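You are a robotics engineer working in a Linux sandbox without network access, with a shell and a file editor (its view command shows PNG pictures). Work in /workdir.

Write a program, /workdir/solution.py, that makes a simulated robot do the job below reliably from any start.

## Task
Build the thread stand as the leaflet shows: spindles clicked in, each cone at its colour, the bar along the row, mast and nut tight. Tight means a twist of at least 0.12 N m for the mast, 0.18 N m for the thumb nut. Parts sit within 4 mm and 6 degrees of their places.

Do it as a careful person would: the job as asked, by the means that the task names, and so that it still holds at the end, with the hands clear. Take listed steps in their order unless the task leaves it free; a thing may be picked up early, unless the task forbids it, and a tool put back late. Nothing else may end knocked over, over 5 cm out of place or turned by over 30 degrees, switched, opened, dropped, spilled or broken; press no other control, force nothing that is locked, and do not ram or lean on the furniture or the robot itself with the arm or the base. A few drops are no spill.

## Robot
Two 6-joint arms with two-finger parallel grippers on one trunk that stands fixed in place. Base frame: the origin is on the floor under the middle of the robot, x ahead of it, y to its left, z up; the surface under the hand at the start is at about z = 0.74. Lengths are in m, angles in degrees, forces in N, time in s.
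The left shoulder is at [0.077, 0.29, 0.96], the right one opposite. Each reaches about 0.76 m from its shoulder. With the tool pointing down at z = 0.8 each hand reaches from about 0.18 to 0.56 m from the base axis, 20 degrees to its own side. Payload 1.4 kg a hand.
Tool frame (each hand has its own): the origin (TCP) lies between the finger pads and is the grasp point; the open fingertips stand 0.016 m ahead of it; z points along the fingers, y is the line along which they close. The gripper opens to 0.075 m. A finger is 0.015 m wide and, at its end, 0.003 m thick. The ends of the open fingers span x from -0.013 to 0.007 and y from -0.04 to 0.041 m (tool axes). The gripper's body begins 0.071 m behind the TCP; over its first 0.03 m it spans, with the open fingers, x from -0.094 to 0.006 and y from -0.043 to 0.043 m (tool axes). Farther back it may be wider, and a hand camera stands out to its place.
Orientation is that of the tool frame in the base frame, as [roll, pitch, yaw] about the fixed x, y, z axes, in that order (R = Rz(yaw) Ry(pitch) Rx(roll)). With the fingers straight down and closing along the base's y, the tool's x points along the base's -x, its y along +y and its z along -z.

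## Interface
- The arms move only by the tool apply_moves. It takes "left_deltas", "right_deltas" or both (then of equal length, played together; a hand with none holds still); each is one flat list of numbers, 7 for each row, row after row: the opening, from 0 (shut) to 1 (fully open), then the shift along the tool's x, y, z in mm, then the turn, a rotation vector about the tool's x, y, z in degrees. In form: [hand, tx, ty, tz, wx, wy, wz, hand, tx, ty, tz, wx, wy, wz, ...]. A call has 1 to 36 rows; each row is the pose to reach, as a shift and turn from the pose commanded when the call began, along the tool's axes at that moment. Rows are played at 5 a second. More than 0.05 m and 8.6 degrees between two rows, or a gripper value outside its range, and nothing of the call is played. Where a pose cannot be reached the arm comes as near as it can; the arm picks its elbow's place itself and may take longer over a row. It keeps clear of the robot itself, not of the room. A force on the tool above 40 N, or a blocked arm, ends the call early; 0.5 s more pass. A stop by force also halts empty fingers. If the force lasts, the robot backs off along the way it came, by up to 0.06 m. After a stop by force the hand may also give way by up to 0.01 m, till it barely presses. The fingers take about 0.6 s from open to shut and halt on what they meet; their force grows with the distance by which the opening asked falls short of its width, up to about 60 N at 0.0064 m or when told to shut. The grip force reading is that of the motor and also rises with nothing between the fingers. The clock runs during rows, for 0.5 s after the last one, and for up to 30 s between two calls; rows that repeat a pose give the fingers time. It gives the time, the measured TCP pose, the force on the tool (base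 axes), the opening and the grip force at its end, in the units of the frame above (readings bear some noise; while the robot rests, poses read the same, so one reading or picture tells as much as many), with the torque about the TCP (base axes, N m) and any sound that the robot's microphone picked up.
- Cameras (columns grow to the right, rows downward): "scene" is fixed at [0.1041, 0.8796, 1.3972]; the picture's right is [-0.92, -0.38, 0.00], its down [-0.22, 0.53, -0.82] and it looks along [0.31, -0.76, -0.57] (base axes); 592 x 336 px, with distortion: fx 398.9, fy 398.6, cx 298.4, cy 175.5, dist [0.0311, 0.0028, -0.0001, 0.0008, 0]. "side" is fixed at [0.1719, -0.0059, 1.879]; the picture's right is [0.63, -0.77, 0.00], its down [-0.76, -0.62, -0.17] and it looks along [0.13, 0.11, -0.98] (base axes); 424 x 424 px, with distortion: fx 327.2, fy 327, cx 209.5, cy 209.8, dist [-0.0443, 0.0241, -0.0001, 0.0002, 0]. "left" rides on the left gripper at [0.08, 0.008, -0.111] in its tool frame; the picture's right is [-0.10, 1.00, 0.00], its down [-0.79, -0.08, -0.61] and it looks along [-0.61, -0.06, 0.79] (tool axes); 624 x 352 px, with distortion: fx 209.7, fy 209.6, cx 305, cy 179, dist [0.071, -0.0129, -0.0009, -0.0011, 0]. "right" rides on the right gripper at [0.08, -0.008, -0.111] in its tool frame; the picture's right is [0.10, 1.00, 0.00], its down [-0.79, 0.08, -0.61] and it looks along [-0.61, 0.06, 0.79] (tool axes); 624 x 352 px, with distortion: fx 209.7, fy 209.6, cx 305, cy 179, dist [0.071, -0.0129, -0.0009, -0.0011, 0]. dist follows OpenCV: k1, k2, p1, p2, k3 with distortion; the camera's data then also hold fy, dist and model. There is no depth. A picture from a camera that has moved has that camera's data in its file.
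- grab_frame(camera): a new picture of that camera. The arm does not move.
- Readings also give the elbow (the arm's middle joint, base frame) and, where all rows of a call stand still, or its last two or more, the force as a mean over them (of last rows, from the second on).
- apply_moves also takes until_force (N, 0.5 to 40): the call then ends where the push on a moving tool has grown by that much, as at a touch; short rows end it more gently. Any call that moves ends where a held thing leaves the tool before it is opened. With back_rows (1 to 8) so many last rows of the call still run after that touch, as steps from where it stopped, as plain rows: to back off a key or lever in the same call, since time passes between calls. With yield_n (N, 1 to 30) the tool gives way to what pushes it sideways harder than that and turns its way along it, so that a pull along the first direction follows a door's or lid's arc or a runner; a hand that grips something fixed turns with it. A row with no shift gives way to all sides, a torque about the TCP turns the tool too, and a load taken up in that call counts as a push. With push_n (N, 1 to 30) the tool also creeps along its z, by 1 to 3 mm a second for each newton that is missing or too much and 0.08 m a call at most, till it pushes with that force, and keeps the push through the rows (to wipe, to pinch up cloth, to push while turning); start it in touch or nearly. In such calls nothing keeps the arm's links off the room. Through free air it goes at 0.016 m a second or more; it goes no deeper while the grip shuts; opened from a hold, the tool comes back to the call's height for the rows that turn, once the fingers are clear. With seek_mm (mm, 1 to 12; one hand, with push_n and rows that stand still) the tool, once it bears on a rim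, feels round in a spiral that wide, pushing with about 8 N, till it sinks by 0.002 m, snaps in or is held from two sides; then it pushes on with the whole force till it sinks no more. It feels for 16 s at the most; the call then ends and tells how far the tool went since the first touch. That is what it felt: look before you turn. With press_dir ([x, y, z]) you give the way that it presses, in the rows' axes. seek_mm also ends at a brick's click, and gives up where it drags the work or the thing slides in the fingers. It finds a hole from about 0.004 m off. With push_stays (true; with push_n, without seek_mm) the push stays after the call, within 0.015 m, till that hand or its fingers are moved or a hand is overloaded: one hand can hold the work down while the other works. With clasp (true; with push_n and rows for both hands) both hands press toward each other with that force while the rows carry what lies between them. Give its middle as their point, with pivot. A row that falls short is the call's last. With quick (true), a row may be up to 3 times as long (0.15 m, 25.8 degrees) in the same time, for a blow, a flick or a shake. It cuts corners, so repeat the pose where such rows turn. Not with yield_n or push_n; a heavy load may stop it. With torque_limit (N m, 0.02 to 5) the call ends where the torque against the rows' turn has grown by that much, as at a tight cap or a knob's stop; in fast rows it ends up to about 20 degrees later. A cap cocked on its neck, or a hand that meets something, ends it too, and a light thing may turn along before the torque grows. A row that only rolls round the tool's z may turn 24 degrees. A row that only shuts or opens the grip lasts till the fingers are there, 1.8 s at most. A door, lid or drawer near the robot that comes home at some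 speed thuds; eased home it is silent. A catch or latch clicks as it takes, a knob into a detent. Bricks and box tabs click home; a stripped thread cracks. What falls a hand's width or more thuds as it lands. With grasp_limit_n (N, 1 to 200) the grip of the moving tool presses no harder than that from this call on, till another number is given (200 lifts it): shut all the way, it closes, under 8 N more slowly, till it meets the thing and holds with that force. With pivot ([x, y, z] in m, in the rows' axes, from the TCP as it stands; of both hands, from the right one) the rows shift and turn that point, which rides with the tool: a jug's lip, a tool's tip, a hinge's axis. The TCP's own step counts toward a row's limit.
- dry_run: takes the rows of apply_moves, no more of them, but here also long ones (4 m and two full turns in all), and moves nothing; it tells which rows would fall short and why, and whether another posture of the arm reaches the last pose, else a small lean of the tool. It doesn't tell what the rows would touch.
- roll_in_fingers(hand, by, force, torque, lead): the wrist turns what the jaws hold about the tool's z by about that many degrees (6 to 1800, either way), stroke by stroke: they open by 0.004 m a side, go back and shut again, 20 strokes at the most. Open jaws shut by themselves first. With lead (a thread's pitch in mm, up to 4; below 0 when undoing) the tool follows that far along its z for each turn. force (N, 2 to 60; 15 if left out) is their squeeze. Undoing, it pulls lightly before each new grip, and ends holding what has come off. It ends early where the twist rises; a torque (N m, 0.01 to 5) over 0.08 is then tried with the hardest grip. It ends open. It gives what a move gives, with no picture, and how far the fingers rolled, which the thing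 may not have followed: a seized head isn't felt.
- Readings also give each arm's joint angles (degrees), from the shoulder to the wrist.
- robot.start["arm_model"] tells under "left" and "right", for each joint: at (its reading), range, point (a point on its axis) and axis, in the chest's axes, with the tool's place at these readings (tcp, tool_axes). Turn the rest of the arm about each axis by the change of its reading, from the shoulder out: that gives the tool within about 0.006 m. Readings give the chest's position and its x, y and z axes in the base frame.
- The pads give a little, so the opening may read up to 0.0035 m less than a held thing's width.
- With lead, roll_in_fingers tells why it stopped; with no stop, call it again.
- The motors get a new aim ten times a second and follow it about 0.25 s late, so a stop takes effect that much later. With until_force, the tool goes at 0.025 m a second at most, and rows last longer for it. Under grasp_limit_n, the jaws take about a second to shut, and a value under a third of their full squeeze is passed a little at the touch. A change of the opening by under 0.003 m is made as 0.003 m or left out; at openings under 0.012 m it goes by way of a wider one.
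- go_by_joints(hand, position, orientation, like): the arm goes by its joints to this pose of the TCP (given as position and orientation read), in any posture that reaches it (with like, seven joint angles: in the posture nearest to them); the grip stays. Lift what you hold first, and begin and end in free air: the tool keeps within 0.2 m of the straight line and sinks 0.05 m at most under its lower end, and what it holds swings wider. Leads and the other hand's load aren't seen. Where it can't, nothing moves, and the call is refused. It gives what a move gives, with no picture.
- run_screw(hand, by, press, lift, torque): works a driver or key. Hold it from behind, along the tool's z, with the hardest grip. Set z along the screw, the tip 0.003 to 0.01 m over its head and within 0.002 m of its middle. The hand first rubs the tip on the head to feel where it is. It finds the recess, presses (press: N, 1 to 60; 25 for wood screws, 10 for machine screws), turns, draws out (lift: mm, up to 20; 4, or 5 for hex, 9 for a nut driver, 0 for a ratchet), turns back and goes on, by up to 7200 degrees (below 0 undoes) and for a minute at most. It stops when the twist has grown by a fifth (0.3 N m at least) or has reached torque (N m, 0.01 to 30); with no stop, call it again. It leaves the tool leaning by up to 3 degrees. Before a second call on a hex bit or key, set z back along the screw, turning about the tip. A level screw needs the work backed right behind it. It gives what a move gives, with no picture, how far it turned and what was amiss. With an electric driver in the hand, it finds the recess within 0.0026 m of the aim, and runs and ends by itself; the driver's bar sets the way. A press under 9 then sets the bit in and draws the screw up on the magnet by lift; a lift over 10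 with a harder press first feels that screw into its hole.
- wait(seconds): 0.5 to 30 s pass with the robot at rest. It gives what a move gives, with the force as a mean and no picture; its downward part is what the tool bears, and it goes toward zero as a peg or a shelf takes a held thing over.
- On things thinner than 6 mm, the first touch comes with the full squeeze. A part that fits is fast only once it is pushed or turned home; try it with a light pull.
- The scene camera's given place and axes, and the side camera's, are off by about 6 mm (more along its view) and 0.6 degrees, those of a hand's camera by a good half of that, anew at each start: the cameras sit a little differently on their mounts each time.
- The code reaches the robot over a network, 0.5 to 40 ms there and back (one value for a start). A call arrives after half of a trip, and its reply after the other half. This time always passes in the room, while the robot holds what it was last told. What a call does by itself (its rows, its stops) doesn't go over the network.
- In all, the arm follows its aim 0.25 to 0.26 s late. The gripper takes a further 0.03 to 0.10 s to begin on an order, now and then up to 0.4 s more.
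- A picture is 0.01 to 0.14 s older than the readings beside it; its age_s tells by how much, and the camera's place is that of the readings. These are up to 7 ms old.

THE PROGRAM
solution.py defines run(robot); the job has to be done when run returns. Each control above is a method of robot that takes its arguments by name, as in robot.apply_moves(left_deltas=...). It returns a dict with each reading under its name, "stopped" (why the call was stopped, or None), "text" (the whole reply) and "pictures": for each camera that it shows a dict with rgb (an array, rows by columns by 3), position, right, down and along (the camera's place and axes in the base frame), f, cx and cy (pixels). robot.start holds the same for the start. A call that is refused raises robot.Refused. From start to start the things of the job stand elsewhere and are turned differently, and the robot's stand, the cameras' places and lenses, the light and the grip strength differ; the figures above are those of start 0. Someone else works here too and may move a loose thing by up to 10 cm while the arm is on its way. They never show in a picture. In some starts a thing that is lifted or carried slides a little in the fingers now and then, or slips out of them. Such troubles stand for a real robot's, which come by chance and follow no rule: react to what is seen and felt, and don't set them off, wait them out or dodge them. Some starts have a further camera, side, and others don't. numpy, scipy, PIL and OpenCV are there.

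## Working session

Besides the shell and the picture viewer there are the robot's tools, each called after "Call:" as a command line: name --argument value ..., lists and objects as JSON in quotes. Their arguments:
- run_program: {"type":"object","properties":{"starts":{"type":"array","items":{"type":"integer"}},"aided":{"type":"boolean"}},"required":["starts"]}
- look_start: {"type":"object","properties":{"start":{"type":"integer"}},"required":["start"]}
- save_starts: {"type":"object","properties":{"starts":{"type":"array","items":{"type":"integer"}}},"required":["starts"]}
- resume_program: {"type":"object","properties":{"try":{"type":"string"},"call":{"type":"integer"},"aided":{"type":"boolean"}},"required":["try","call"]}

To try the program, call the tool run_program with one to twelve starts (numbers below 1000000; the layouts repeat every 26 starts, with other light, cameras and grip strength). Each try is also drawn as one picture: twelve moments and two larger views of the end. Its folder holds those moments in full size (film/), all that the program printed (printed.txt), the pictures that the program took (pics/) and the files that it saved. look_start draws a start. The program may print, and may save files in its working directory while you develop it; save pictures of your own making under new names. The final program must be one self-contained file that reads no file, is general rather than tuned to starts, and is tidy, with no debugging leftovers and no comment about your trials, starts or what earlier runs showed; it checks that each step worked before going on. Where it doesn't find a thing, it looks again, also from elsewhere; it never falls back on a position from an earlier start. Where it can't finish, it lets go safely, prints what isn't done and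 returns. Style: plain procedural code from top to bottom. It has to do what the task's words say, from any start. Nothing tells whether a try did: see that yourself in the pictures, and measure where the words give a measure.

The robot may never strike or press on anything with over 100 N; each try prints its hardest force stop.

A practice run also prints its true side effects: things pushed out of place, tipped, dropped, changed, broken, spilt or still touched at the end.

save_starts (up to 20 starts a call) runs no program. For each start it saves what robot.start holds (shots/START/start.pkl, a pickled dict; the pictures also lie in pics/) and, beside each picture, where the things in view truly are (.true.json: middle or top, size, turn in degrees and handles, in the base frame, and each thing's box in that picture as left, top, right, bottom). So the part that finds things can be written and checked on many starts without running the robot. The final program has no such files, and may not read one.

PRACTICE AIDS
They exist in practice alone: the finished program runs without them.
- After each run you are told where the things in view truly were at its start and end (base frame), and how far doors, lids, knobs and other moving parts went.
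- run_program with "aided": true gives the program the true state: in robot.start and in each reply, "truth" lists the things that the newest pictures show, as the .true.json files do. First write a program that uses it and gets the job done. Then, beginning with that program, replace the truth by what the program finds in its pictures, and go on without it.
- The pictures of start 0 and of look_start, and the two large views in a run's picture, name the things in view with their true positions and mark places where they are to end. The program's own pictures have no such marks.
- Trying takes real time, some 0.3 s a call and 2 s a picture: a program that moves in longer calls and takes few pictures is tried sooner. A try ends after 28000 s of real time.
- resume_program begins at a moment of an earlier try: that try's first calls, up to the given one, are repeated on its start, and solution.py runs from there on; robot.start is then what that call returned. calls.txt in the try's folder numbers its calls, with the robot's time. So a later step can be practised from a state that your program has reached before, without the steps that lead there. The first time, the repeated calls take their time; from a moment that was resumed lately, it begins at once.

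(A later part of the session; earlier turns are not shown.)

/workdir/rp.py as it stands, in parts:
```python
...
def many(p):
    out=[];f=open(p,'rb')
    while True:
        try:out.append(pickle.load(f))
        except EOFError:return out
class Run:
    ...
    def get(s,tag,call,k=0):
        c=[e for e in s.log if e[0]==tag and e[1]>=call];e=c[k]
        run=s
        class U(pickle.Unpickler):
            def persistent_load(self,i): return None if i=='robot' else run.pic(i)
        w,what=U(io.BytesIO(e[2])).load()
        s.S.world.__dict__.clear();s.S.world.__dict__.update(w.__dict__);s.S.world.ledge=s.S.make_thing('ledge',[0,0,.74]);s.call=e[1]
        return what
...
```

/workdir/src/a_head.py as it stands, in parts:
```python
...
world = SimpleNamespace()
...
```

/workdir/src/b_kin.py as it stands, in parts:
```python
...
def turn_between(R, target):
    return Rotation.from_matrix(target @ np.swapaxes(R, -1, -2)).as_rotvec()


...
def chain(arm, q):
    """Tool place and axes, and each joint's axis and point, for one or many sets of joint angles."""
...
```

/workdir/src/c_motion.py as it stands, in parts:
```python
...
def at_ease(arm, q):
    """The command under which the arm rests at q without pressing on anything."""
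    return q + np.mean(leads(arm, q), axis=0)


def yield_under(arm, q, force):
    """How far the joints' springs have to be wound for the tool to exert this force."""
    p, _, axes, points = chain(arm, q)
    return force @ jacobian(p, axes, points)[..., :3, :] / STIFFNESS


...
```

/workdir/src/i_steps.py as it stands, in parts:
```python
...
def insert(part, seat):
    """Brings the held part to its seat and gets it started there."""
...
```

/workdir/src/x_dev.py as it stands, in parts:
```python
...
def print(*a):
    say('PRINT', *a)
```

```bash
cd /workdir; for s in $(seq 116 127); do echo "== $s"; grep -E -B3 "SEATED (mast|nut)" runs/054_start$s/log.txt | grep -E "stroke|SEATED" | cut -c1-150; done; grep -E "TIGHTEN" -A0 runs/054_start121/log.txt
```

```text
== 116
 177  470.2   stroke [ 1.8   1.2   0.8  -0.24  0.52  0.41] 0.021 z -0.5 []
 180  474.0   SEATED mast [ 0.01  0.11 -0.1 ] [-0.22  0.01 -0.03] borne 0.73 []
1132 2525.7   stroke [ 0.2  -1.3  -0.5  -0.03  0.02  0.42] 0.0241 z -2.1 []
1135 2529.6   SEATED nut [0.05 0.28 1.03] [-0.24 -0.14 -0.08] borne 0.63 [np.float64(-0.4069751158203114)]
== 117
 207  537.2   stroke [ 1.1  -1.7  -1.5   0.03  0.01  0.38] 0.0209 z -0.6 []
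 210  541.1   SEATED mast [ 0.02  0.03 -0.03] [-0.1  -0.15  0.01] borne 0.73 []
1090 2494.1   stroke [ 1.9   0.3  -0.1  -0.03  0.03  0.29] 0.0238 z -2.0 []
1093 2497.9   SEATED nut [ 0.06 -0.05  1.01] [-0.2  -0.26 -0.17] borne 0.64 [np.float64(-0.5382887349103762)]
== 118
 275  618.1   stroke [ 2.5   0.3  -0.7  -0.25  0.52  0.61] 0.0211 z -0.7 []
 278  621.9   SEATED mast [ 0.    0.13 -0.08] [-0.23 -0.03  0.02] borne 0.66 []
1512 3205.8   stroke [ 1.   -0.3   0.6  -0.09  0.05  0.44] 0.0243 z -1.5 []
1515 3209.7   SEATED nut [0.05 0.2  0.67] [-0.36 -0.32 -0.08] borne 0.64 [np.float64(-0.4282991270142886)]
== 119
 197  523.4   stroke [-0.1  -2.    0.    0.05  0.14  0.3 ] 0.0208 z -0.3 []
 200  527.3   SEATED mast [-0.03  0.09 -0.23] [-0.31  0.04  0.03] borne 0.78 []
1269 2831.9   stroke [ 0.9  -1.3   0.6  -0.05 -0.02  0.35] 0.0238 z -2.6 []
1272 2835.7   SEATED nut [-0.34  0.09  0.62] [-0.75 -0.32 -0.06] borne 0.65 [np.float64(-0.17736300676615757)]
== 120
 192  512.4   stroke [-0.9  -2.5   0.4  -0.03 -0.07  0.45] 0.0209 z 0.1 []
 195  516.3   SEATED mast [ 0.01  0.1  -0.19] [-0.23  0.01 -0.  ] borne 0.75 []
1020 2366.4   stroke [ 0.   -1.4   0.   -0.13 -0.05  0.29] 0.0237 z -3.1 []
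1023 2370.3   SEATED nut [-0.14 -0.09  0.52] [-0.33  0.02  0.1 ] borne 0.68 [np.float64(-0.21853564612470058)]
== 121
 188  501.3   stroke [-1.7  -2.3  -0.5   0.02 -0.06  0.35] 0.0209 z -0.1 []
 191  505.1   SEATED mast [ 0.    0.06 -0.11] [-0.14  0.02 -0.  ] borne 0.78 []
1433 2979.0   SEATED nut [0. 0. 0.] [0. 0. 0.] borne nan [np.float64(0.15304645280109383)]
1439 3007.6   SEATED nut [-0.41  0.28  0.61] [-0.3  -0.3   0.01] borne 0.78 [np.float64(0.6854261085925129)]
1454 3039.0   stroke [-0.3  -1.    1.2  -0.01  0.06  0.28] 0.0247 z 0.6 []
1457 3042.8   SEATED nut [-0.36  0.03  0.94] [-0.29 -0.38 -0.11] borne 0.77 [np.float64(0.17876173164231493)]
== 122
 196  531.9   stroke [ 1.1  -4.3  -0.2   0.17 -0.2   0.73] 0.0211 z 0.1 []
 199  535.8   SEATED mast [ 0.03  0.01 -0.03] [-0.06  0.08  0.  ] borne 0.60 []
1302 2854.7   SEATED nut [0. 0. 0.] [0. 0. 0.] borne nan [np.float64(-0.5195806343734771)]
1308 2882.8   SEATED nut [-0.04  0.19  3.76] [-0.49 -0.11  0.1 ] borne 0.66 [np.float64(0.009762772636135956)]
1373 3033.9   SEATED nut [0. 0. 0.] [0. 0. 0.] borne nan [np.float64(-0.3473995162652318)]
1379 3061.7   SEATED nut [-0.12  0.11  2.47] [-0.33 -0.19  0.02] borne 0.65 [np.float64(-0.006731717655846457)]
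1427 3172.2   SEATED nut [0. 0. 0.] [0. 0. 0.] borne nan [np.float64(0.01723245212537105)]
1433 3199.8   SEATED nut [0.04 0.15 2.15] [-0.55  0.06  0.02] borne 0.72 [np.float64(-0.0533543218762191)]
1502 3353.8   stroke [ 1.7  -1.7  -0.5   0.01  0.08  0.3 ] 0.0248 z 0.5 []
1505 3357.7   SEATED nut [-0.05  0.01  0.5 ] [-0.46 -0.06 -0.  ] borne 0.57 [np.float64(-0.09286437207858893)]
== 123
 176  496.5   stroke [-0.1  -1.4  -0.2   0.07 -0.1   0.45] 0.0211 z -0.1 []
 179  500.4   SEATED mast [ 0.03  0.09 -0.19] [-0.23 -0.01  0.  ] borne 0.61 []
1037 2468.6   stroke [ 0.   -1.   -0.6  -0.05  0.02  0.41] 0.0244 z -3.1 []
1040 2472.5   SEATED nut [-0.04 -0.    0.85] [-0.67  0.04  0.06] borne 0.71 [np.float64(-0.05960950446955372)]
== 124
 207  543.9   stroke [-0.6  -1.6   0.1   0.11 -0.13  0.44] 0.021 z 0.2 []
 210  547.7   SEATED mast [-0.01  0.03 -0.13] [-0.18  0.   -0.01] borne 0.69 []
1868 4069.9   stroke [ 1.1  -2.    1.2  -0.09  0.05  0.48] 0.0241 z -3.1 []
1871 4073.8   SEATED nut [-0.23  0.    0.11] [-0.23 -0.14 -0.09] borne 0.55 [np.float64(-0.0875504005483537)]
== 125
 412  800.3   stroke [ 0.2  -1.4   0.1   0.15 -0.14  0.49] 0.021 z -0.2 []
 415  804.2   SEATED mast [ 0.    0.12 -0.07] [-0.2   0.02 -0.01] borne 0.73 []
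1320 2835.2   stroke [ 0.   -0.5   0.    0.01  0.02  0.25] 0.0238 z -3.4 []
1323 2839.0   SEATED nut [ 0.04 -0.09 -0.08] [-0.23  0.02 -0.  ] borne 0.72 [np.float64(-0.015151354284011277)]
== 126
 183  495.3   stroke [-1.2  -0.7  -1.3  -0.02  0.04  0.42] 0.0209 z 0.1 []
 186  499.2   SEATED mast [-0.01  0.14 -0.19] [-0.29 -0.03 -0.01] borne 0.81 []
1301 2733.0   stroke [-0.5  -1.8  -0.1   0.13  0.38  0.46] 0.0242 z -2.4 []
1304 2736.8   SEATED nut [-0.06  0.42  0.5 ] [-0.34  0.05 -0.09] borne 0.74 [np.float64(0.2059288300314462)]
== 127
 469  885.1   stroke [-0.3  -1.4  -0.4   0.01 -0.04  0.43] 0.0209 z -0.2 []
 472  889.0   SEATED mast [-0.02  0.1  -0.22] [-0.27 -0.06  0.02] borne 0.74 []
1731 3423.5   stroke [ 0.6  -0.5   0.5  -0.03  0.05  0.46] 0.0243 z -3.2 []
1734 3427.3   SEATED nut [ 0.11 -0.14  0.52] [-0.17 -0.02  0.04] borne 0.71 [np.float64(-0.6444227547524946)]
 101  288.1 TIGHTEN mast left pitch 45 from 23 to -97
--
1124 2374.8 TIGHTEN nut left pitch 40 from 3 to -87
--
1439 3007.6 TIGHTEN nut left pitch 40 from 4 to -86
```

```bash
cd /workdir; awk '$1>=395 && $1<=760' runs/054_start124/log.txt | grep -vE "borne|steered|way |dip " | cut -c1-170 | head -150
```

```text
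 423  945.2     stuck [0.75 0.19 0.36] [-0.4  0.4  5.2]
 427  948.9   DIPPED spindle [-0.3  0. ] [-0.33  0.89  8.51] [-0.8 -0.5 -0.8]
 430  957.0   lowered to 18.5 [ 0.14 -0.33  0.66] [1.3 1.4 2.7]
 431  958.7   press 14 [-0.9  -1.4  16.2  -0.14  0.13  0.03] []
 432  960.8 !! stops so far: 1 | stopped in row 5 (right hand): the arm was blocked; the commanded pose is now the measured one
 435  966.0   pull [ 0.51 -0.17  8.29] [-0.7 -2.1 -2. ]
 436  968.1 PRINT setback: the spindle has not taken hold
 436  968.1 ASSEMBLE spindle -0.14 yaw 53 cost 0.3
 438  976.9   watcher [  0.   282.54 150.23] merit 3.1 37
 456  998.5     stuck [ 0.8   2.08 -0.23] [-2.8 -2.6  3.3]
 460 1002.4   DIPPED spindle [-1.6  0. ] [-0.36  0.32  9.23] [ 0.1  0.4 -1.2]
 463 1011.6   lowered to 18.5 [0.64 0.12 0.75] [ 0.2  1.1 -1. ]
 464 1013.8 !! stops so far: 2 | stopped in row 6 (right hand): the arm was blocked; the commanded pose is now the measured one
 467 1019.0   pull [-0.3   0.12  6.96] [-0.2 -1.8 -0.9]
 468 1021.2 PRINT setback: the spindle has not taken hold
 468 1021.2 ASSEMBLE spindle -0.14 yaw 43 cost 0.9
 470 1029.4   watcher [-76.94 287.13 267.65] merit 2.4 36
 477 1039.0     stuck [ 1.41 -0.74 -2.51] [1.8 1.5 0.3]
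 481 1042.3   DIPPED spindle [-0.5  1.2] [-0.38  0.46  7.84] [-0.6  0.8 -0.7]
 484 1051.0   lowered to 18.5 [ 0.56 -0.27  3.44] [ 0.9  0.7 -0.3]
 485 1053.2 !! stops so far: 3 | stopped in row 6 (right hand): the arm was blocked; the commanded pose is now the measured one
 488 1058.6   pull [ 0.44 -0.18  7.54] [ 1.   2.2 -0.5]
 489 1060.7 PRINT setback: the spindle has not taken hold
 489 1060.7 ASSEMBLE spindle -0.14 yaw 43 cost 2.5
 491 1068.7   watcher [-210.19  210.19  267.65] merit 2.2 36
 517 1105.0     stuck [ 0.01  1.02 -1.75] [0.9 3.4 0.4]
 521 1108.7   DIPPED spindle [-0.5 -1.2] [-0.5   0.41  7.05] [-1.4 -1.8 -0.9]
 524 1117.3   lowered to 18.5 [0.34 0.22 4.08] [ 0.  -1.7 -0.5]
 525 1119.1   press 14 [-0.7  -1.2  11.   -0.01  0.    0.  ] []
 526 1121.1 !! stops so far: 4 | stopped in row 5 (right hand): the arm was blocked; the commanded pose is now the measured one
 529 1126.3   pull [-0.44 -0.47  7.45] [ 0.3  0.9 -1.5]
 530 1128.5 PRINT setback: the spindle has not taken hold
 530 1128.5 SET DOWN spindle [ 400. -150.  740.] [0. 0. 1.] yaw 24
 535 1147.2   down [5.97 3.43 0.23] [-1.5  -1.2   1.1  -0.03  0.05  0.02]
 537 1152.3 plan spindle [ 400. -150.  740.] -0.14 cost 1.9
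 537 1152.3 TAKE spindle None right tilt 0 at 69 pitch 45 lean 0 draw 0 yaw 34
 539 1155.3   at hover [3.19 1.12 2.59]
 541 1158.3   at 30 [0.45 0.63 2.93]
 543 1161.6   at 0 [-2.63 -2.41 -0.23] [5.17 1.68 0.65]
 546 1164.8   at 0 [-1.22 -0.27  0.06] [5.55 0.49 0.32]
 549 1170.0   POSE JUMPS 2 [-0.2  -0.11  0.08] [-0.14 -0.14  0.  ] [ -1.32  -0.19 -14.02] [-0.2   2.2   0.01] [ 4.93  3.43  5.96  4.41  4.   12.85 11.52  6.42  2.54]
 549 1170.0   held 0.0066 [ -1.46  -0.18 -13.23] [-0.21  3.    0.01]
 549 1170.0 ASSEMBLE spindle -0.14 yaw 23 cost 0.9
 552 1188.9   watcher [ 73.13 272.92 150.23] merit 1.8 27
 567 1204.8   DIPPED spindle [1. 0.] [-1.32  0.37 10.6 ] [-1.  -1.3 -0.5]
 570 1214.5   lowered to 18.5 [0.67 0.41 0.34] [0.1 0.5 0.9]
 571 1216.2   press 14 [-0.7   0.   12.2  -0.01  0.05  0.03] []
 572 1218.3 !! stops so far: 5 | stopped in row 5 (right hand): the arm was blocked; the commanded pose is now the measured one
 575 1223.5   pull [-0.03 -0.41  5.32] [2.  3.5 0.2]
 576 1225.8 PRINT setback: the spindle has not taken hold
 577 1228.1 ASSEMBLE spindle -0.14 yaw 43 cost 1.6
 579 1237.5   watcher [-141.27  244.69  150.23] merit 1.4 36
 588 1247.2   DIPPED spindle [-0.3  0. ] [-0.12  0.56  7.65] [-0.8 -0.2 -0.4]
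 591 1256.5   lowered to 18.5 [ 0.19 -0.38  1.25] [-0.6 -0.9  1.3]
 592 1258.2   press 14 [-0.5  -0.3  12.4  -0.09  0.02  0.03] []
 593 1260.2 !! stops so far: 6 | stopped in row 5 (right hand): the arm was blocked; the commanded pose is now the measured one
 596 1265.5   pull [-0.46 -0.63  5.99] [ 0.1  0.1 -0.6]
 597 1268.0 PRINT setback: the spindle has not taken hold
 598 1270.2 ASSEMBLE spindle -0.14 yaw 33 cost 2.5
 600 1279.2   watcher [  0.   353.18 187.79] merit 1.1 32
 631 1320.2     stuck [ 2.7   5.02 -0.58] [ 0.  -0.6  1. ]
 633 1323.6     stuck [-3.37 -1.22 -6.56] [ 1.1  1.7 -0.5]
 637 1327.1   DIPPED spindle [-1.6 -1.2] [ 0.36  1.84 10.67] [ 2.   1.8 -1.9]
 640 1336.4   lowered to 18.5 [ 0.52 -1.12 -0.95] [-0.5 -0.8 -0.3]
 641 1338.1   press 14 [-1.   -1.   11.4  -0.04 -0.01  0.  ] []
 642 1340.2 !! stops so far: 7 | stopped in row 5 (right hand): the arm was blocked; the commanded pose is now the measured one
 645 1345.4   pull [-0.1  -0.26  7.65] [ 1.3  2.6 -1.2]
 646 1347.5 PRINT setback: the spindle has not taken hold
 646 1347.5 ASSEMBLE spindle -0.14 yaw 63 cost 2.4
 648 1355.8   watcher [-297.26    0.    267.65] merit 1.4 38
 691 1409.4   DIPPED spindle [-1.6  1.2] [-0.17  0.25  8.64] [-0.7 -0.1 -0.1]
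 694 1416.9   lowered to 18.5 [ 0.52 -0.2   0.8 ] [ 0.2  0.5 -1.2]
 695 1419.1 !! stops so far: 8 | stopped in row 6 (right hand): the arm was blocked; the commanded pose is now the measured one
 698 1424.3   pull [-0.19 -0.52  8.86] [1.4 2.1 0.5]
 699 1426.5 PRINT setback: the spindle has not taken hold
 699 1426.5 SET DOWN spindle [ 400. -150.  740.] [0. 0. 1.] yaw 24
 704 1444.8   down [ 4.6   2.24 -0.03] [-0.2   0.3   1.5   0.    0.03  0.  ]
 706 1449.9 plan spindle [ 400. -150.  740.] -0.14 cost 1.4
 706 1449.9 TAKE spindle None left tilt 0 at 69 pitch 30 lean 0 draw 0 yaw -53
 712 1474.6   at hover [-3.13  0.7  -8.1 ]
 714 1477.2   at 30 [ 0.02 -0.41  1.17]
 716 1480.3   at 0 [-0.84  0.5   1.17] [ 1.2   0.59 -0.06]
 719 1485.6   held 0.007 [ 0.22 -0.05 -0.14] [-0.09 -1.03 -0.  ]
 719 1485.6 ASSEMBLE spindle -0.14 yaw -14 cost 1.0
 722 1503.4   watcher [ -80.   -298.56   82.82] merit 4.4 61
 738 1521.4     stuck [-0.69  0.36 -0.8 ] [-2.8  0.4  7.5]
 740 1525.3     stuck [-0.33  0.38 -0.79] [-1.5  1.8  6.3]
 744 1529.2   DIPPED spindle [-2.9  0. ] [ 3.67 -0.93  0.93] [-2.4  0.3  7.5]
 757 1540.1   DIPPED spindle [ 1.  -1.2] [-2.43  1.11  8.44] [-0.3 -0.3 -1. ]
```

```bash
cd /workdir; for s in $(seq 116 127); do echo "== $s $(grep -c 'arm was blocked' runs/054_start$s/log.txt) blocked; $(grep -E '  press ' runs/054_start$s/log.txt | grep -E 'snap|click' | awk '{print $4}' | tr '\n' ' ')"; done; cat src/x_dev.py; cat /tmp/mv.py; sed -n 1,400p runs/054_start124/log.txt | grep -E "press|blocked|TAKE spindle|ASSEMBLE spindle" | cut -c1-160
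```

```text
== 116 0 blocked; 32 27 32 21 
== 117 0 blocked; 32 32 27 21 
== 118 2 blocked; 32 32 
== 119 0 blocked; 32 21 27 27 
== 120 1 blocked; 21 27 37 
== 121 1 blocked; 27 21 27 
== 122 0 blocked; 21 21 21 32 
== 123 0 blocked; 32 27 32 21 
== 124 8 blocked; 32 14 32 32 
== 125 0 blocked; 27 32 27 27 
== 126 1 blocked; 32 27 32 
== 127 0 blocked; 21 37 27 32 


import pickle, time, traceback, io, builtins, weakref, os
np.set_printoptions(precision=2, suppress=True, linewidth=220)
PICS = {}
DEV = SimpleNamespace(on=True, echo=False, patience=9, pics=0, resume=None)


class Snap(pickle.Pickler):
    def persistent_id(self, obj):
        e = PICS.get(id(obj))
        if e and e[1]() is obj: return e[0]
        if obj is world.robot: return 'robot'


def dev_snapshot(tag, *what):
    if DEV.on:
        f = io.BytesIO(); Snap(f).dump((world, what))
        with open('log.pkl', 'ab') as o: pickle.dump((tag, getattr(world, 'calls', 0), f.getvalue()), o)


def dev_resume(robot):
    pass


def flush():
    say('cpu', time.process_time())


def dev_reply(r):
    world.calls = getattr(world, 'calls', 0) + 1
    t = ' | '.join(l for l in r['text'].split('\n') if not l.startswith(('left_', 'right_', 'chest', 'clock')) and 'joints allow' not in l)
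    if DEV.on:
        with open('moves.pkl', 'ab') as o: pickle.dump((world.calls, [(a.aim, a.q, a.wrench, a.width, a.lag.copy()) for a in world.arms]), o)
    if r['stopped'] or 'reach' in t or 'heard' in t:
        say('!!', t[:200])


def dev_look(view, reply):
    world.calls = view.call = getattr(world, 'calls', 0) + 1
    view.truth = reply.get('truth')
    PICS[id(view.rgb)] = (DEV.pics, weakref.ref(view.rgb)); DEV.pics += 1
    if view.truth and DEV.on:
        with open('truth.pkl', 'ab') as o: pickle.dump((world.calls, view.truth), o)


def say(*a):
    line = '%4d %6.1f ' % (getattr(world, 'calls', 0), getattr(world, 'clock', 0)) + ' '.join(str(x) for x in a)
    if DEV.on:
        with open('log.txt', 'a') as o: o.write(line + '\n')
    if DEV.echo: builtins.print(line)


def print(*a):
    say('PRINT', *a)
import sys
sys.path.insert(0,'/workdir')
from rp import *
np.set_printoptions(precision=1,suppress=True,linewidth=200)
n,a,b,k=sys.argv[1],int(sys.argv[2]),int(sys.argv[3]),int(sys.argv[4])
for c,arms in many('/workdir/runs/%s/moves.pkl'%n):
    if a<=c<=b:
        aim,q,w,width,lag=arms[k];print(c,np.degrees(q),np.degrees(aim-q),w[:3],'%.1f'%(width*1000))
 210  547.7 TAKE spindle None right tilt 0 at 69 pitch 40 lean 0 draw 0 yaw 38
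 222  580.9 ASSEMBLE spindle 0.056 yaw 80 cost 0.3
 270  665.6   press 14 [ 0.2  -1.5  11.9  -0.05 -0.01 -0.02] []
 271  667.0   press 21 [-1.7  -2.   18.2  -0.08  0.04 -0.03] []
 272  668.3   press 27 [-1.7  -2.6  23.6  -0.12  0.02  0.03] []
 273  669.6   press 32 [-0.2  -3.3  29.   -0.18  0.02  0.04] ['snap']
 277  676.6 TAKE spindle None left tilt 0 at 69 pitch 40 lean 0 draw 0 yaw -39
 291  710.8 ASSEMBLE spindle -0.056 yaw -85 cost 0.6
 321  766.7   press 14 [ 1.7   1.3  10.   -0.25  0.12  0.03] ['snap']
 325  773.3 TAKE spindle None right tilt 0 at 69 pitch 35 lean 0 draw 0 yaw 52
 338  804.7 ASSEMBLE spindle 0.14 yaw 32 cost 0.1
 375  867.2   press 14 [-0.2   0.7  11.6  -0.04  0.03  0.01] []
 376  868.6   press 21 [-2.6  -2.2  21.1  -0.09  0.13  0.  ] []
 377  869.9   press 27 [-2.6  -2.5  25.5  -0.08  0.1   0.01] []
 378  871.2   press 32 [-3.   -1.7  28.6  -0.02  0.19 -0.03] ['snap']
 382  878.3 TAKE spindle None right tilt 0 at 69 pitch 45 lean 0 draw 0 yaw 26
 391  893.8 ASSEMBLE spindle -0.14 yaw 54 cost 0.2
 431  958.7   press 14 [-0.9  -1.4  16.2  -0.14  0.13  0.03] []
 432  960.8 !! stops so far: 1 | stopped in row 5 (right hand): the arm was blocked; the commanded pose is now the measured one
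 436  968.1 ASSEMBLE spindle -0.14 yaw 53 cost 0.3
 464 1013.8 !! stops so far: 2 | stopped in row 6 (right hand): the arm was blocked; the commanded pose is now the measured one
 468 1021.2 ASSEMBLE spindle -0.14 yaw 43 cost 0.9
 485 1053.2 !! stops so far: 3 | stopped in row 6 (right hand): the arm was blocked; the commanded pose is now the measured one
 489 1060.7 ASSEMBLE spindle -0.14 yaw 43 cost 2.5
 525 1119.1   press 14 [-0.7  -1.2  11.   -0.01  0.    0.  ] []
 526 1121.1 !! stops so far: 4 | stopped in row 5 (right hand): the arm was blocked; the commanded pose is now the measured one
 537 1152.3 TAKE spindle None right tilt 0 at 69 pitch 45 lean 0 draw 0 yaw 34
 549 1170.0 ASSEMBLE spindle -0.14 yaw 23 cost 0.9
 571 1216.2   press 14 [-0.7   0.   12.2  -0.01  0.05  0.03] []
 572 1218.3 !! stops so far: 5 | stopped in row 5 (right hand): the arm was blocked; the commanded pose is now the measured one
 577 1228.1 ASSEMBLE spindle -0.14 yaw 43 cost 1.6
 592 1258.2   press 14 [-0.5  -0.3  12.4  -0.09  0.02  0.03] []
 593 1260.2 !! stops so far: 6 | stopped in row 5 (right hand): the arm was blocked; the commanded pose is now the measured one
 598 1270.2 ASSEMBLE spindle -0.14 yaw 33 cost 2.5
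 641 1338.1   press 14 [-1.   -1.   11.4  -0.04 -0.01  0.  ] []
 642 1340.2 !! stops so far: 7 | stopped in row 5 (right hand): the arm was blocked; the commanded pose is now the measured one
 646 1347.5 ASSEMBLE spindle -0.14 yaw 63 cost 2.4
 695 1419.1 !! stops so far: 8 | stopped in row 6 (right hand): the arm was blocked; the commanded pose is now the measured one
 706 1449.9 TAKE spindle None left tilt 0 at 69 pitch 30 lean 0 draw 0 yaw -53
```

```bash
cd /workdir; grep -c "arm was blocked" runs/05[0-3]*/log.txt runs/04[5-9]*/log.txt 2>/dev/null | grep -v ":0" | head -40; awk '$1>=757 && $1<=775' runs/054_start124/log.txt | grep -vE "borne|steered|way |dip " | cut -c1-170
```

```text
runs/050_start2/log.txt:1
runs/050_start8/log.txt:1
runs/052_start17/log.txt:1
runs/052_start23/log.txt:3
runs/053_start106/log.txt:2
runs/053_start114/log.txt:1
runs/046_start14/log.txt:1
runs/048_start50/log.txt:1
 757 1540.1   DIPPED spindle [ 1.  -1.2] [-2.43  1.11  8.44] [-0.3 -0.3 -1. ]
 761 1553.0   lowered to 18.5 [ 2.71 -0.22  0.88] [ 0.5 -0.5 -0.3]
 762 1554.5   press 14 [-0.4  -0.7  10.8  -0.03 -0.03  0.01] []
 763 1555.9   press 21 [-1.6   1.2  21.6   0.02  0.05 -0.02] []
 764 1557.2   press 27 [-3.5   1.2  23.8   0.01 -0.01  0.01] []
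 765 1558.5 !! heard: snap | stops so far: 8
 765 1558.5   press 32 [-2.4   1.1  27.3  -0.23 -0.02 -0.03] ['snap']
 769 1565.6 plan dish [ 457.57 -260.48  740.  ] 0.056 cost 0.7
 769 1565.6 TAKE dish None right tilt 0 at 7 pitch 40 lean 0 draw 0 yaw 6
 773 1583.5   at hover [ 2.44 -0.04 -0.73]
 775 1586.9   at 30 [-0.23 -0.41 -0.47]
```

```bash
cd /workdir; export OMP_NUM_THREADS=1 OPENBLAS_NUM_THREADS=1; cat rp.py | head -60; ls runs/054_start124; sed -n 428,436p runs/054_start124/calls.txt | cut -c1-400; python3 /tmp/mv.py 054_start124 428 436 1; python3 /tmp/mv.py 054_start124 268 275 1;  python3 /tmp/mv.py 054_start124 461 467 1; python3 /tmp/mv.py 054_start124 373 380 1
```

```text
"replay of snapshots"
import sys,pickle,io,glob,os,numpy as np,cv2
from off import *
def many(p):
    out=[];f=open(p,'rb')
    while True:
        try:out.append(pickle.load(f))
        except EOFError:return out
class Run:
    def __init__(s,name,S=None):
        s.dir='/workdir/runs/'+name;s.S=S or load('abcdefghijx');s.S.DEV.on=False
        s.log=many(s.dir+'/log.pkl')
        if isinstance(s.log[0],list):s.log=s.log[0]
        s.files=sorted((f for f in glob.glob(s.dir+'/pics/*.png') if not os.path.basename(f).startswith('000')),key=lambda f:int(os.path.basename(f).split('_')[0]))
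        s.cache={}
        s.start=None
    def pic(s,i):
        if i not in s.cache:s.cache[i]=cv2.imread(s.files[i])[...,::-1].copy()
        return s.cache[i]
    def get(s,tag,call,k=0):
        c=[e for e in s.log if e[0]==tag and e[1]>=call];e=c[k]
        run=s
        class U(pickle.Unpickler):
            def persistent_load(self,i): return None if i=='robot' else run.pic(i)
        w,what=U(io.BytesIO(e[2])).load()
        s.S.world.__dict__.clear();s.S.world.__dict__.update(w.__dict__);s.S.world.ledge=s.S.make_thing('ledge',[0,0,.74]);s.call=e[1]
        return what
    def calls(s,tag,a=0,b=1e9): return [e[1] for e in s.log if e[0]==tag and a<=e[1]<=b]
def around(S,view,found,point,half=(60,60),s=4,text=''):
    eye,axes,_=S.frame(view.arm.camera,view.stances);u=S.project(view.arm,(point-eye)@axes)
    H,W=view.rgb.shape[:2];x,y=W-1-u[0],H-1-u[1]
    x=int(np.clip(x-half[0],0,W-2*half[0]));y=int(np.clip(y-half[1],0,H-2*half[1]))
    return overlay(S,view,found,s,(x,y,2*half[0],2*half[1]),text)
def show(ims,cols): cv2.imwrite('/workdir/v/a.png',mont(ims,cols))
calls.txt
film
film.png
log.pkl
log.txt
moves.pkl
pics
printed.txt
solution.py
428 954.5 s apply_moves
429 955.3 s go_by_joints
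430 957.0 s apply_moves
431 958.7 s apply_moves
432 960.8 s apply_moves
433 961.5 s go_by_joints
434 963.5 s apply_moves
435 966.0 s apply_moves
436 968.1 s apply_moves
428 [53.9 58.2 56.9 22.6 89.1 -0.9] [-0.  -0.4 -0.1 -0.2  0.  -0.1] [ 0.2 -0.4 -0.8] 7.0
429 [53.9 58.2 56.9 22.5 89.1 -0.9] [-0.  -0.4 -0.1 -0.1  0.  -0.1] [-0.8 -0.7 -0.8] 7.0
430 [53.9 58.1 57.8 21.6 89.1 -0.9] [-0.1 -0.3 -1.   0.8  0.  -0.1] [1.3 1.4 2.7] 7.0
431 [54.  57.8 59.1 20.7 89.2 -1.1] [-0.1  0.1 -2.1  0.8 -0.2  0.2] [-0.9 -1.4 16.2] 7.0
432 [54.  57.7 59.  20.5 89.1 -0.9] [-0.1  6.   2.2  6.6  0.   0. ] [-1.2 -1.7  4. ] 7.0
433 [54.  57.6 58.9 20.5 89.1 -0.9] [ 0.   0.   0.1  0.   0.  -0. ] [-0.8 -1.7  2.2] 7.0
434 [53.9 58.1 57.7 21.6 89.1 -0.9] [ 0.1 -0.4  1.3 -1.1  0.1 -0. ] [ 0.2 -1.8 -1.1] 7.0
435 [53.9 57.6 56.7 23.2 89.  -0.9] [ 0.   0.1  0.8 -1.8  0.1 -0. ] [-0.7 -2.1 -2. ] 7.0
436 [53.8 56.3 53.8 27.3 89.  -0.9] [ 0.1  0.8  2.5 -4.2  0.1  0. ] [-1.2 -2.3 -1.3] 7.0
268 [ 33.6  33.9  96.   23.1  60.5 -39.8] [-0.1 -0.2 -0.4  0.1  0.2 -0. ] [-0.2 -0.3 -0.8] 7.0
269 [ 33.6  33.1  99.   19.5  60.3 -39.7] [-0.1  0.6 -3.3  3.7  0.3 -0.2] [ 0.9  0.1 -0.4] 7.0
270 [ 33.5  33.3  99.1  19.6  60.7 -39.8] [ 0.1 -0.6 -0.4 -0.7 -0.9  0.1] [ 0.2 -1.5 11.9] 7.0
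271 [ 33.5  33.4  99.1  19.7  60.8 -39.9] [0.1 4.  2.4 3.3 1.7 0.1] [-1.7 -2.  18.2] 7.0
272 [ 33.4  33.8  99.6  19.8  60.3 -40. ] [0.2 5.8 3.5 5.  3.4 0.2] [-1.7 -2.6 23.6] 7.0
273 [ 33.4  34.  100.2  19.1  60.2 -39.8] [ 0.2  7.5  4.2  7.2  4.5 -0. ] [-0.2 -3.3 29. ] 7.0
274 [ 33.5  33.1  99.6  18.4  60.1 -39.3] [ 0.1 10.   5.9  9.2  5.4 -0.5] [ 2.6  1.6 -5.4] 7.0
275 [ 33.6  33.1  99.6  18.4  60.1 -39.3] [ 0.1 -0.2 -1.1  1.   0.2 -0.4] [ 0.1  0.2 -1.1] 20.9
461 [54.  57.6 58.3 21.2 89.1 -0.9] [-0.1 -0.4 -0.4 -0.   0.  -0.1] [ 0.3  0.5 -0.2] 7.0
462 [54.  57.6 58.3 21.2 89.1 -0.9] [-0.1 -0.4 -0.4 -0.   0.  -0.1] [-0.4  0.4 -0.3] 7.0
463 [54.1 57.6 58.9 20.5 89.7 -0.6] [-0.2 -0.3 -1.   0.7 -0.6 -0.4] [ 0.2  1.1 -1. ] 7.0
464 [54.2 57.7 59.  20.4 89.8 -0.7] [-0.1 -0.6  0.1 -0.6 -0.4 -0. ] [-1.7 -1.1  4.1] 7.0
465 [54.2 57.6 58.9 20.4 89.8 -0.7] [-0.  0.  0. -0. -0. -0.] [-1.8 -2.2  2.6] 7.0
466 [54.1 57.6 58.8 20.5 89.7 -0.6] [ 0.1  0.   0.1 -0.1  0.1 -0.1] [-0.5 -1.1  0.3] 7.0
467 [54.1 57.2 57.9 21.9 89.7 -0.6] [ 0.  -0.1  0.7 -1.8  0.   0.1] [-0.2 -1.8 -0.9] 7.0
373 [ 32.8  20.7 116.   10.7  89.7  -0.6] [ 0.  -0.2 -0.3  0.   0.1 -0.1] [ 1.5  0.7 -1.1] 7.0
374 [ 32.6  20.7 117.    9.1  89.1  -0.8] [ 0.3 -0.2 -1.3  1.6  0.7  0.1] [ 1.   0.9 -0.1] 7.0
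375 [ 32.6  21.1 117.3   9.   89.2  -0.9] [-0.  -0.7 -0.4 -0.  -0.1  0. ] [-0.2  0.7 11.6] 7.0
376 [ 32.6  21.1 117.4   9.   89.3  -1. ] [-0.   3.2  2.5  4.2 -0.1  0.2] [-2.6 -2.2 21.1] 7.0
377 [ 32.6  21.5 118.    9.   89.4  -1.1] [ 0.   4.8  3.4  6.2 -0.2  0.3] [-2.6 -2.5 25.5] 7.0
378 [ 32.6  21.7 118.3   8.7  89.5  -1.1] [ 0.   6.3  4.4  8.3 -0.3  0.3] [-3.  -1.7 28.6] 7.0
379 [ 32.6  20.9 117.6   8.3  89.   -0.6] [-0.   8.6  6.2 10.2  0.3 -0.2] [ 2.3  1.5 -5.9] 7.0
380 [ 32.7  20.9 117.6   8.3  89.1  -0.6] [-0.1 -0.5 -0.8  0.6  0.  -0.2] [ 0.1 -0.2  0.1] 21.0
```

```bash
cd /workdir; grep -h -B2 -A2 "arm was blocked" runs/054_start{118,120,121,126}/log.txt runs/052_start{17,23}/log.txt runs/050_start{2,8}/log.txt | cut -c1-170
```

```text
 374  811.1   press 14 [-1.7   1.1  13.8   0.13  0.19  0.03] []
 375  812.7   press 21 [-3.8   3.4  21.    0.2   0.22  0.01] []
 376  814.5 !! heard: snap | stops so far: 1 | stopped in row 4 (left hand): the arm was blocked; the commanded pose is now the measured one
 381  821.6    borne base 0.88 spindle 0.71
 381  821.6   SEATED spindle [-0.13  0.05 -0.41] [ 0.01 -0.08 -0.  ] borne 0.71 []
--
 479  998.0   press 21 [-0.6  -0.6  20.5  -0.09  0.06 -0.01] []
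 480  999.3   press 27 [-2.8  -2.1  24.2  -0.03  0.01 -0.02] []
 481 1000.7 !! heard: snap | stops so far: 2 | stopped in row 4 (right hand): the arm was blocked; the commanded pose is now the measured one
 486 1007.9    borne base 0.73 spindle 0.83
 486 1007.9   SEATED spindle [ 0.25 -0.   -0.5 ] [-0.08  0.19  0.01] borne 0.83 []
--
 356  840.2   press 21 [-1.3  -0.3  21.4  -0.12  0.05  0.01] []
 357  841.5   press 27 [-1.5  -1.3  25.4  -0.04  0.    0.07] []
 358  842.6 !! heard: snap | stops so far: 1 | stopped in row 4 (right hand): the arm was blocked; the commanded pose is now the measured one
 363  849.7    borne base 0.79 spindle 0.71
 363  849.7   SEATED spindle [ 0.19  0.07 -0.31] [-0.16  0.15  0.02] borne 0.71 []
--
 237  600.6   press 21 [-1.6  -1.7  20.2  -0.15  0.09  0.01] []
 238  601.9   press 27 [-0.9  -3.2  24.3  -0.16  0.07 -0.01] []
 239  603.7 !! heard: snap | stops so far: 1 | stopped in row 4 (right hand): the arm was blocked; the commanded pose is now the measured one
 244  610.8    borne base 0.91 spindle 0.73
 244  610.8   SEATED spindle [0.03 0.17 0.04] [-0.05  0.08 -0.  ] borne 0.73 []
--
 566 1096.5   press 14 [-0.2   0.7  13.3  -0.1   0.08  0.02] []
 567 1098.0   press 21 [-1.4  -1.   19.   -0.09  0.1  -0.02] []
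 568 1099.6 !! heard: snap | stops so far: 1 | stopped in row 4 (right hand): the arm was blocked; the commanded pose is now the measured one
 573 1106.7    borne base 0.76 spindle 0.60
 573 1106.7   SEATED spindle [ 0.19  0.17 -0.22] [-0.16  0.17 -0.04] borne 0.60 []
--
 809 1636.4   press 21 [-2.    1.3  21.    0.14  0.12  0.03] []
 810 1637.7   press 27 [-1.5   0.6  25.7   0.1   0.05 -0.02] []
 811 1638.8 !! heard: snap | stops so far: 1 | stopped in row 4 (left hand): the arm was blocked; the commanded pose is now the measured one
 816 1646.0    borne base 0.69 spindle 0.63
 816 1646.0   SEATED spindle [-0.09  0.05 -0.13] [-0.05 -0.12  0.01] borne 0.63 []
--
 469 1213.5   press 14 [ 2.3  -1.6   6.1  -0.06 -0.12  0.05] []
 470 1214.9   press 21 [ 1.7  -1.   13.9  -0.07 -0.04 -0.02] []
 471 1216.7 !! heard: snap | stops so far: 1 | stopped in row 4 (left hand): the arm was blocked; the commanded pose is now the measured one
 476 1223.9    borne base 0.87 spindle 0.83
 476 1223.9   SEATED spindle [-0.04  0.    0.05] [-0.04 -0.1   0.01] borne 0.83 []
--
 647 1638.5    pose adapter [731. 116. 783.] 0.30 -> [727. 118. 756.] [-102.   94.] borne 0.38 -2(-102,94) -3(-99,94) -4(118,94) -4(-6,94) -4(-7,94)
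 647 1638.5    pose adapter [640. 299. 788.] 0.30 -> [643. 296. 756.] [-64.  94.] borne 0.20 -18(-64,94) -20(-66,94) -21(-64,94) -22(-38,94) -22(-90,94)
 650 1678.9 !! stops so far: 2 | stopped in row 28 (left hand): the arm was blocked; the commanded pose is now the measured one
 651 1679.7 PRINT a view is left out: stopped in row 28 (left hand): the arm was blocked; the commanded pose is now the measured one
 657 1695.2    pose adapter [477. 559. 756.] 15.17 -> [478. 556. 756.] [92. 94.] borne 0.65 31(92,94) 30(92,94) 30(92,94) 29(92,94) 28(92,94)
 657 1695.2 plan rescue adapter 114 of 599 ['9.4', '14.2', '14.2']
--
 494 1409.8   lowered to 18.5 [-0.73 -0.23 -0.05] [ 0.8 -0.5 -1.4]
 495 1411.3   press 14 [-0.7   0.7  10.2  -0.02 -0.03  0.02] []
 496 1413.2 !! heard: snap | stops so far: 1 | stopped in row 4 (right hand): the arm was blocked; the commanded pose is now the measured one
 501 1420.3    borne base 0.87 spindle 0.80
 501 1420.3   SEATED spindle [ 0.06  0.01 -0.01] [ 0.01 -0.    0.  ] borne 0.80 []
--
 547 1696.0   lowered to 18.5 [ 0.33 -1.53 -0.05] [-0.9  0.1 -0.7]
 548 1697.8   press 14 [ 1.3   1.6   8.2   0.09 -0.11  0.04] []
 549 1699.5 !! stops so far: 1 | stopped in row 4 (right hand): the arm was blocked; the commanded pose is now the measured one
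 552 1704.7   pull [-0.11 -0.57  8.03] [ 0.2  0.3 -0.8]
 553 1707.0 PRINT setback: the spindle has not taken hold
```

```bash
cd /workdir; export OMP_NUM_THREADS=1 OPENBLAS_NUM_THREADS=1; cat > /tmp/blk.py <<'EOF'
import sys,re,glob
sys.path.insert(0,'/workdir')
from rp import *
np.set_printoptions(precision=1,suppress=True,linewidth=200)
rows=[]
for d in sorted(glob.glob('/workdir/runs/054_*')+glob.glob('/workdir/runs/052_*')):
    n=os.path.basename(d)
    try: r=Run(n)
    except Exception as e: continue
    S=r.S
    try: r.get('advance',300)
    except Exception as e: continue
    mv=dict(many(d+'/moves.pkl'))
    L=open(d+'/log.txt').read().split('\n')
    k=None;last=None
    for i,l in enumerate(L):
        w=l.split()
        if 'TAKE spindle' in l: k=int('right' in l)
        if len(w)>3 and w[2]=='lowered' and w[4]=='18.5': c0=int(w[0]);seq=0
        blocked='arm was blocked' in l and ('press' in L[i-1] or '18.5' in L[i-1])
        if (len(w)>3 and w[2]=='press') or blocked:
            c=int(w[0]);arm=S.world.arms[k];q0=mv[c0][k][1];arm.lag=mv[c0][k][4]
            F=(14,21,27,32,37,42)[min(c-c0-1,5)]
            aim=S.at_ease(arm,q0)+S.yield_under(arm,q0,-F*S.UP)
            q=mv[c-1][k][1] if blocked else mv[c][k][1]
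            pa,Ra,_,_=S.chain(arm,aim);p,R,_,_=S.chain(arm,q)
            rows.append((np.linalg.norm(pa-p)*1000,np.degrees(np.linalg.norm(S.turn_between(R,Ra))),np.degrees(np.abs(aim-q)).max(),F,blocked,'snap' in l,n,c,np.linalg.norm((p-arm.point[0])[:2]),np.degrees(aim-q)))
rows.sort(key=lambda r:-r[0])
print(len(rows))
for r in rows[:75]: print('%.1f mm %.1f deg j %.1f F %d %s %s %s %d reach %.2f'%(r[0],r[1],r[2],r[3],'BLOCKED' if r[4] else '-','snap' if r[5] else '',r[6],r[7],r[8]),r[9])
print([ '%.0f'%r[0] for r in rows[75:] if r[4]])
EOF
python3 /tmp/blk.py
```

```text
188
179.4 mm 29.5 deg j 12.3 F 32 BLOCKED snap 054_start118 481 reach 0.54 [-0.12 10.83  6.36 12.27  0.27  0.03]
177.5 mm 26.7 deg j 10.3 F 27 BLOCKED snap 054_start126 568 reach 0.60 [-0.15 10.29  6.55  9.82  0.16  0.03]
172.9 mm 26.8 deg j 11.4 F 32 BLOCKED snap 054_start120 358 reach 0.55 [-0.24 11.41  6.78  8.59  0.28  0.06]
165.8 mm 28.2 deg j 14.3 F 27 BLOCKED snap 054_start118 376 reach 0.50 [-0.08  8.28  5.61 14.26  1.36 -0.11]
158.4 mm 28.8 deg j 13.9 F 32 BLOCKED snap 054_start121 239 reach 0.46 [-0.21  9.33  5.27 13.92  3.84  0.12]
153.4 mm 22.8 deg j 9.5 F 21 BLOCKED  054_start124 593 reach 0.62 [-0.07  8.51  4.78  9.54 -0.88  0.32]
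151.1 mm 22.2 deg j 9.3 F 21 BLOCKED  054_start124 432 reach 0.62 [-0.11  8.91  3.99  9.27 -0.02  0.18]
149.7 mm 24.5 deg j 10.4 F 27 -  054_start118 480 reach 0.54 [-0.12  8.94  5.1  10.42  0.28  0.02]
149.0 mm 27.3 deg j 13.2 F 32 - snap 054_start117 263 reach 0.44 [ 0.1   8.05  5.69 13.19  4.6  -0.11]
148.9 mm 27.4 deg j 15.4 F 27 BLOCKED snap 052_start23 471 reach 0.40 [-0.17  6.54  5.45 15.38  0.21 -0.36]
147.4 mm 21.6 deg j 8.8 F 21 BLOCKED  054_start124 526 reach 0.62 [-0.04  8.24  4.59  8.81 -0.7   0.2 ]
146.2 mm 27.5 deg j 14.5 F 32 - snap 054_start117 304 reach 0.40 [-0.15  6.99  5.8  14.5   4.21 -0.19]
145.7 mm 26.1 deg j 11.7 F 32 - snap 054_start119 253 reach 0.44 [-0.09  8.12  6.12 11.67  3.42  0.  ]
144.9 mm 22.2 deg j 9.5 F 27 -  054_start120 357 reach 0.55 [-0.24  9.48  5.58  7.18  0.25  0.06]
144.4 mm 21.0 deg j 8.4 F 21 BLOCKED  054_start124 642 reach 0.62 [-0.01  8.36  4.9   7.78 -1.63  0.37]
143.9 mm 26.3 deg j 12.6 F 32 - snap 054_start122 385 reach 0.42 [ 0.02  7.73  5.91 12.63  0.4  -0.06]
143.2 mm 24.6 deg j 9.3 F 32 - snap 054_start123 222 reach 0.46 [0.19 8.74 6.25 9.3  3.98 0.01]
142.7 mm 20.9 deg j 8.6 F 21 BLOCKED  054_start124 572 reach 0.62 [-0.06  8.64  4.56  7.61 -2.59  0.3 ]
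142.4 mm 25.4 deg j 10.6 F 32 - snap 054_start126 236 reach 0.46 [-0.03  8.29  5.95 10.57  4.95  0.15]
137.5 mm 22.7 deg j 9.0 F 27 - snap 054_start125 480 reach 0.50 [ 0.05  8.35  5.19  9.02  2.22 -0.01]
136.7 mm 25.8 deg j 13.5 F 32 - snap 054_start127 683 reach 0.38 [-0.25  6.42  5.86 13.54  0.43 -0.15]
136.6 mm 20.3 deg j 7.8 F 21 -  054_start126 567 reach 0.60 [-0.15  7.77  4.97  7.57  0.21  0.01]
135.4 mm 25.6 deg j 13.1 F 32 - snap 054_start118 442 reach 0.38 [ 0.06  6.97  5.48 13.14  0.15  0.06]
134.9 mm 23.4 deg j 9.1 F 32 - snap 054_start124 273 reach 0.46 [ 0.24  9.09  5.24  8.53  5.29 -0.03]
132.0 mm 24.1 deg j 12.0 F 27 -  054_start121 238 reach 0.46 [-0.21  7.75  4.1  11.96  3.23  0.1 ]
129.7 mm 19.6 deg j 7.7 F 21 - snap 054_start121 363 reach 0.59 [-0.19  7.68  4.52  7.42  0.17  0.03]
129.0 mm 24.1 deg j 8.3 F 37 - snap 054_start127 570 reach 0.40 [0.14 8.05 6.46 7.9  8.3  0.47]
127.5 mm 23.1 deg j 9.8 F 32 - snap 054_start124 378 reach 0.41 [ 0.05  7.75  5.5   9.84 -0.24  0.3 ]
126.8 mm 21.5 deg j 11.2 F 21 -  054_start118 375 reach 0.50 [-0.08  6.2   4.09 11.23  1.04 -0.09]
125.6 mm 22.6 deg j 10.7 F 27 -  054_start117 262 reach 0.44 [ 0.22  6.78  4.9  10.67  3.82 -0.15]
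125.1 mm 22.2 deg j 9.8 F 27 -  054_start119 252 reach 0.44 [-0.09  7.23  5.04  9.76  2.72 -0.05]
124.5 mm 22.7 deg j 9.6 F 32 - snap 054_start123 304 reach 0.39 [-0.15  7.47  5.58  9.64 -0.18  0.32]
123.8 mm 22.9 deg j 11.6 F 27 -  054_start117 303 reach 0.41 [-0.27  5.88  5.15 11.63  3.42 -0.18]
122.9 mm 23.3 deg j 10.8 F 32 - snap 054_start116 233 reach 0.39 [-0.19  7.31  4.92 10.81  3.36  0.  ]
122.9 mm 21.4 deg j 8.5 F 27 -  054_start126 235 reach 0.46 [-0.13  7.29  5.22  8.46  3.83  0.22]
122.0 mm 23.2 deg j 9.7 F 37 - snap 054_start120 318 reach 0.34 [-0.07  7.27  6.24  9.66  0.19  0.02]
121.6 mm 22.0 deg j 10.4 F 27 -  054_start122 384 reach 0.42 [-0.06  6.63  4.92 10.43  0.35 -0.03]
121.3 mm 22.5 deg j 8.8 F 32 - snap 054_start118 332 reach 0.42 [0.32 7.46 5.34 8.75 6.21 0.24]
120.9 mm 20.4 deg j 7.5 F 27 -  054_start123 221 reach 0.46 [-0.06  7.32  5.37  7.53  2.83  0.07]
120.7 mm 19.4 deg j 8.2 F 21 -  054_start118 479 reach 0.54 [-0.07  7.28  3.9   8.23  0.17  0.03]
117.6 mm 21.8 deg j 10.8 F 27 -  054_start127 682 reach 0.38 [-0.15  5.8   5.18 10.77  0.35 -0.13]
116.5 mm 21.1 deg j 9.8 F 27 - snap 054_start121 312 reach 0.42 [ 0.11  6.28  4.75  9.82  3.15 -0.03]
115.3 mm 19.6 deg j 7.7 F 27 -  054_start124 272 reach 0.46 [0.24 7.69 4.77 6.53 4.38 0.18]
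115.2 mm 18.1 deg j 6.9 F 21 - snap 054_start117 399 reach 0.55 [-0.11  6.89  4.58  6.61  0.13  0.06]
114.5 mm 19.9 deg j 8.1 F 27 - snap 054_start125 595 reach 0.44 [-0.07  7.03  4.83  8.06  0.3   0.04]
114.3 mm 17.4 deg j 7.4 F 21 -  054_start120 356 reach 0.56 [-0.22  7.38  4.25  5.81  0.19  0.03]
113.9 mm 21.4 deg j 10.8 F 27 -  054_start118 441 reach 0.38 [ 0.07  5.99  4.55 10.82  0.15  0.06]
113.7 mm 20.9 deg j 12.0 F 21 -  052_start23 470 reach 0.40 [-0.17  4.87  3.99 12.04  0.22 -0.38]
112.3 mm 18.1 deg j 6.9 F 21 -  054_start125 479 reach 0.51 [-0.02  6.64  4.48  6.87  1.6   0.17]
111.3 mm 20.6 deg j 7.1 F 32 -  054_start127 569 reach 0.41 [-0.15  7.06  5.47  6.74  6.7   0.4 ]
111.3 mm 20.9 deg j 10.8 F 27 - snap 054_start117 356 reach 0.36 [-0.22  5.26  4.85 10.79  0.2  -0.27]
111.0 mm 19.5 deg j 8.0 F 27 - snap 054_start127 633 reach 0.42 [-0.1   6.57  4.99  7.98 -0.09  0.09]
107.9 mm 19.3 deg j 8.0 F 27 -  054_start124 377 reach 0.41 [ 0.02  6.54  4.7   8.01 -0.16  0.29]
106.5 mm 18.8 deg j 7.0 F 32 - snap 054_start126 492 reach 0.41 [-0.19  6.99  5.72  6.14  0.04  0.01]
105.4 mm 19.7 deg j 8.0 F 32 -  054_start120 317 reach 0.34 [-0.03  6.15  5.54  8.02  0.25  0.05]
105.4 mm 18.9 deg j 9.3 F 21 -  054_start121 237 reach 0.46 [-0.1   6.15  3.3   9.27  2.44  0.09]
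104.9 mm 18.8 deg j 7.7 F 27 -  054_start123 303 reach 0.39 [-0.1   6.11  4.92  7.72 -0.08  0.36]
104.6 mm 18.5 deg j 7.2 F 27 - snap 054_start121 433 reach 0.42 [ 0.03  6.51  4.79  7.25 -0.02  0.03]
104.5 mm 19.8 deg j 9.0 F 27 -  054_start116 232 reach 0.39 [-0.25  6.52  3.95  9.05  2.86  0.07]
104.3 mm 19.0 deg j 7.1 F 27 -  054_start118 331 reach 0.42 [0.14 6.65 4.56 7.07 4.79 0.26]
103.9 mm 15.0 deg j 5.9 F 14 BLOCKED  054_start124 695 reach 0.62 [ 0.05  5.43  3.62  5.94  0.77 -0.  ]
103.6 mm 16.8 deg j 6.2 F 21 - snap 054_start122 249 reach 0.51 [0.   6.21 4.37 5.97 3.03 0.  ]
103.4 mm 14.6 deg j 5.6 F 14 BLOCKED  054_start124 464 reach 0.62 [-0.02  5.61  3.53  5.46  0.06  0.06]
102.5 mm 19.7 deg j 10.2 F 27 - snap 054_start116 275 reach 0.35 [ 0.15  4.75  4.52 10.16  3.63 -0.02]
102.0 mm 17.9 deg j 8.0 F 21 -  054_start117 261 reach 0.44 [ 0.11  5.54  4.14  8.04  2.53 -0.09]
101.8 mm 14.4 deg j 5.6 F 14 BLOCKED  054_start124 485 reach 0.62 [-0.02  5.61  3.37  5.45 -0.48  0.08]
100.8 mm 17.1 deg j 7.0 F 21 - snap 054_start122 342 reach 0.46 [-0.07  5.91  4.15  7.04  0.15  0.02]
100.4 mm 14.9 deg j 6.5 F 14 -  054_start124 592 reach 0.62 [-0.07  5.51  2.87  6.55 -0.61  0.31]
99.4 mm 17.4 deg j 7.6 F 21 -  054_start119 251 reach 0.44 [-0.09  5.74  3.96  7.61  2.06 -0.03]
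99.3 mm 16.5 deg j 6.1 F 21 -  054_start123 220 reach 0.46 [-0.01  6.07  4.32  5.99  2.18 -0.04]
99.0 mm 18.3 deg j 9.0 F 21 - snap 054_start122 291 reach 0.45 [ 0.05  5.5   3.47  8.95  3.92 -0.03]
98.9 mm 17.6 deg j 8.2 F 21 -  054_start122 383 reach 0.42 [-0.12  5.45  3.96  8.2   0.21 -0.01]
98.8 mm 18.3 deg j 6.8 F 32 - snap 054_start124 765 reach 0.36 [ 0.14  6.66  4.89  6.75 -0.19  0.25]
98.7 mm 18.0 deg j 9.0 F 21 -  054_start117 302 reach 0.41 [-0.18  4.73  4.11  8.99  2.56 -0.16]
98.1 mm 14.4 deg j 6.4 F 14 -  054_start124 431 reach 0.62 [-0.11  5.9   2.1   6.37 -0.05  0.18]
['76']
```

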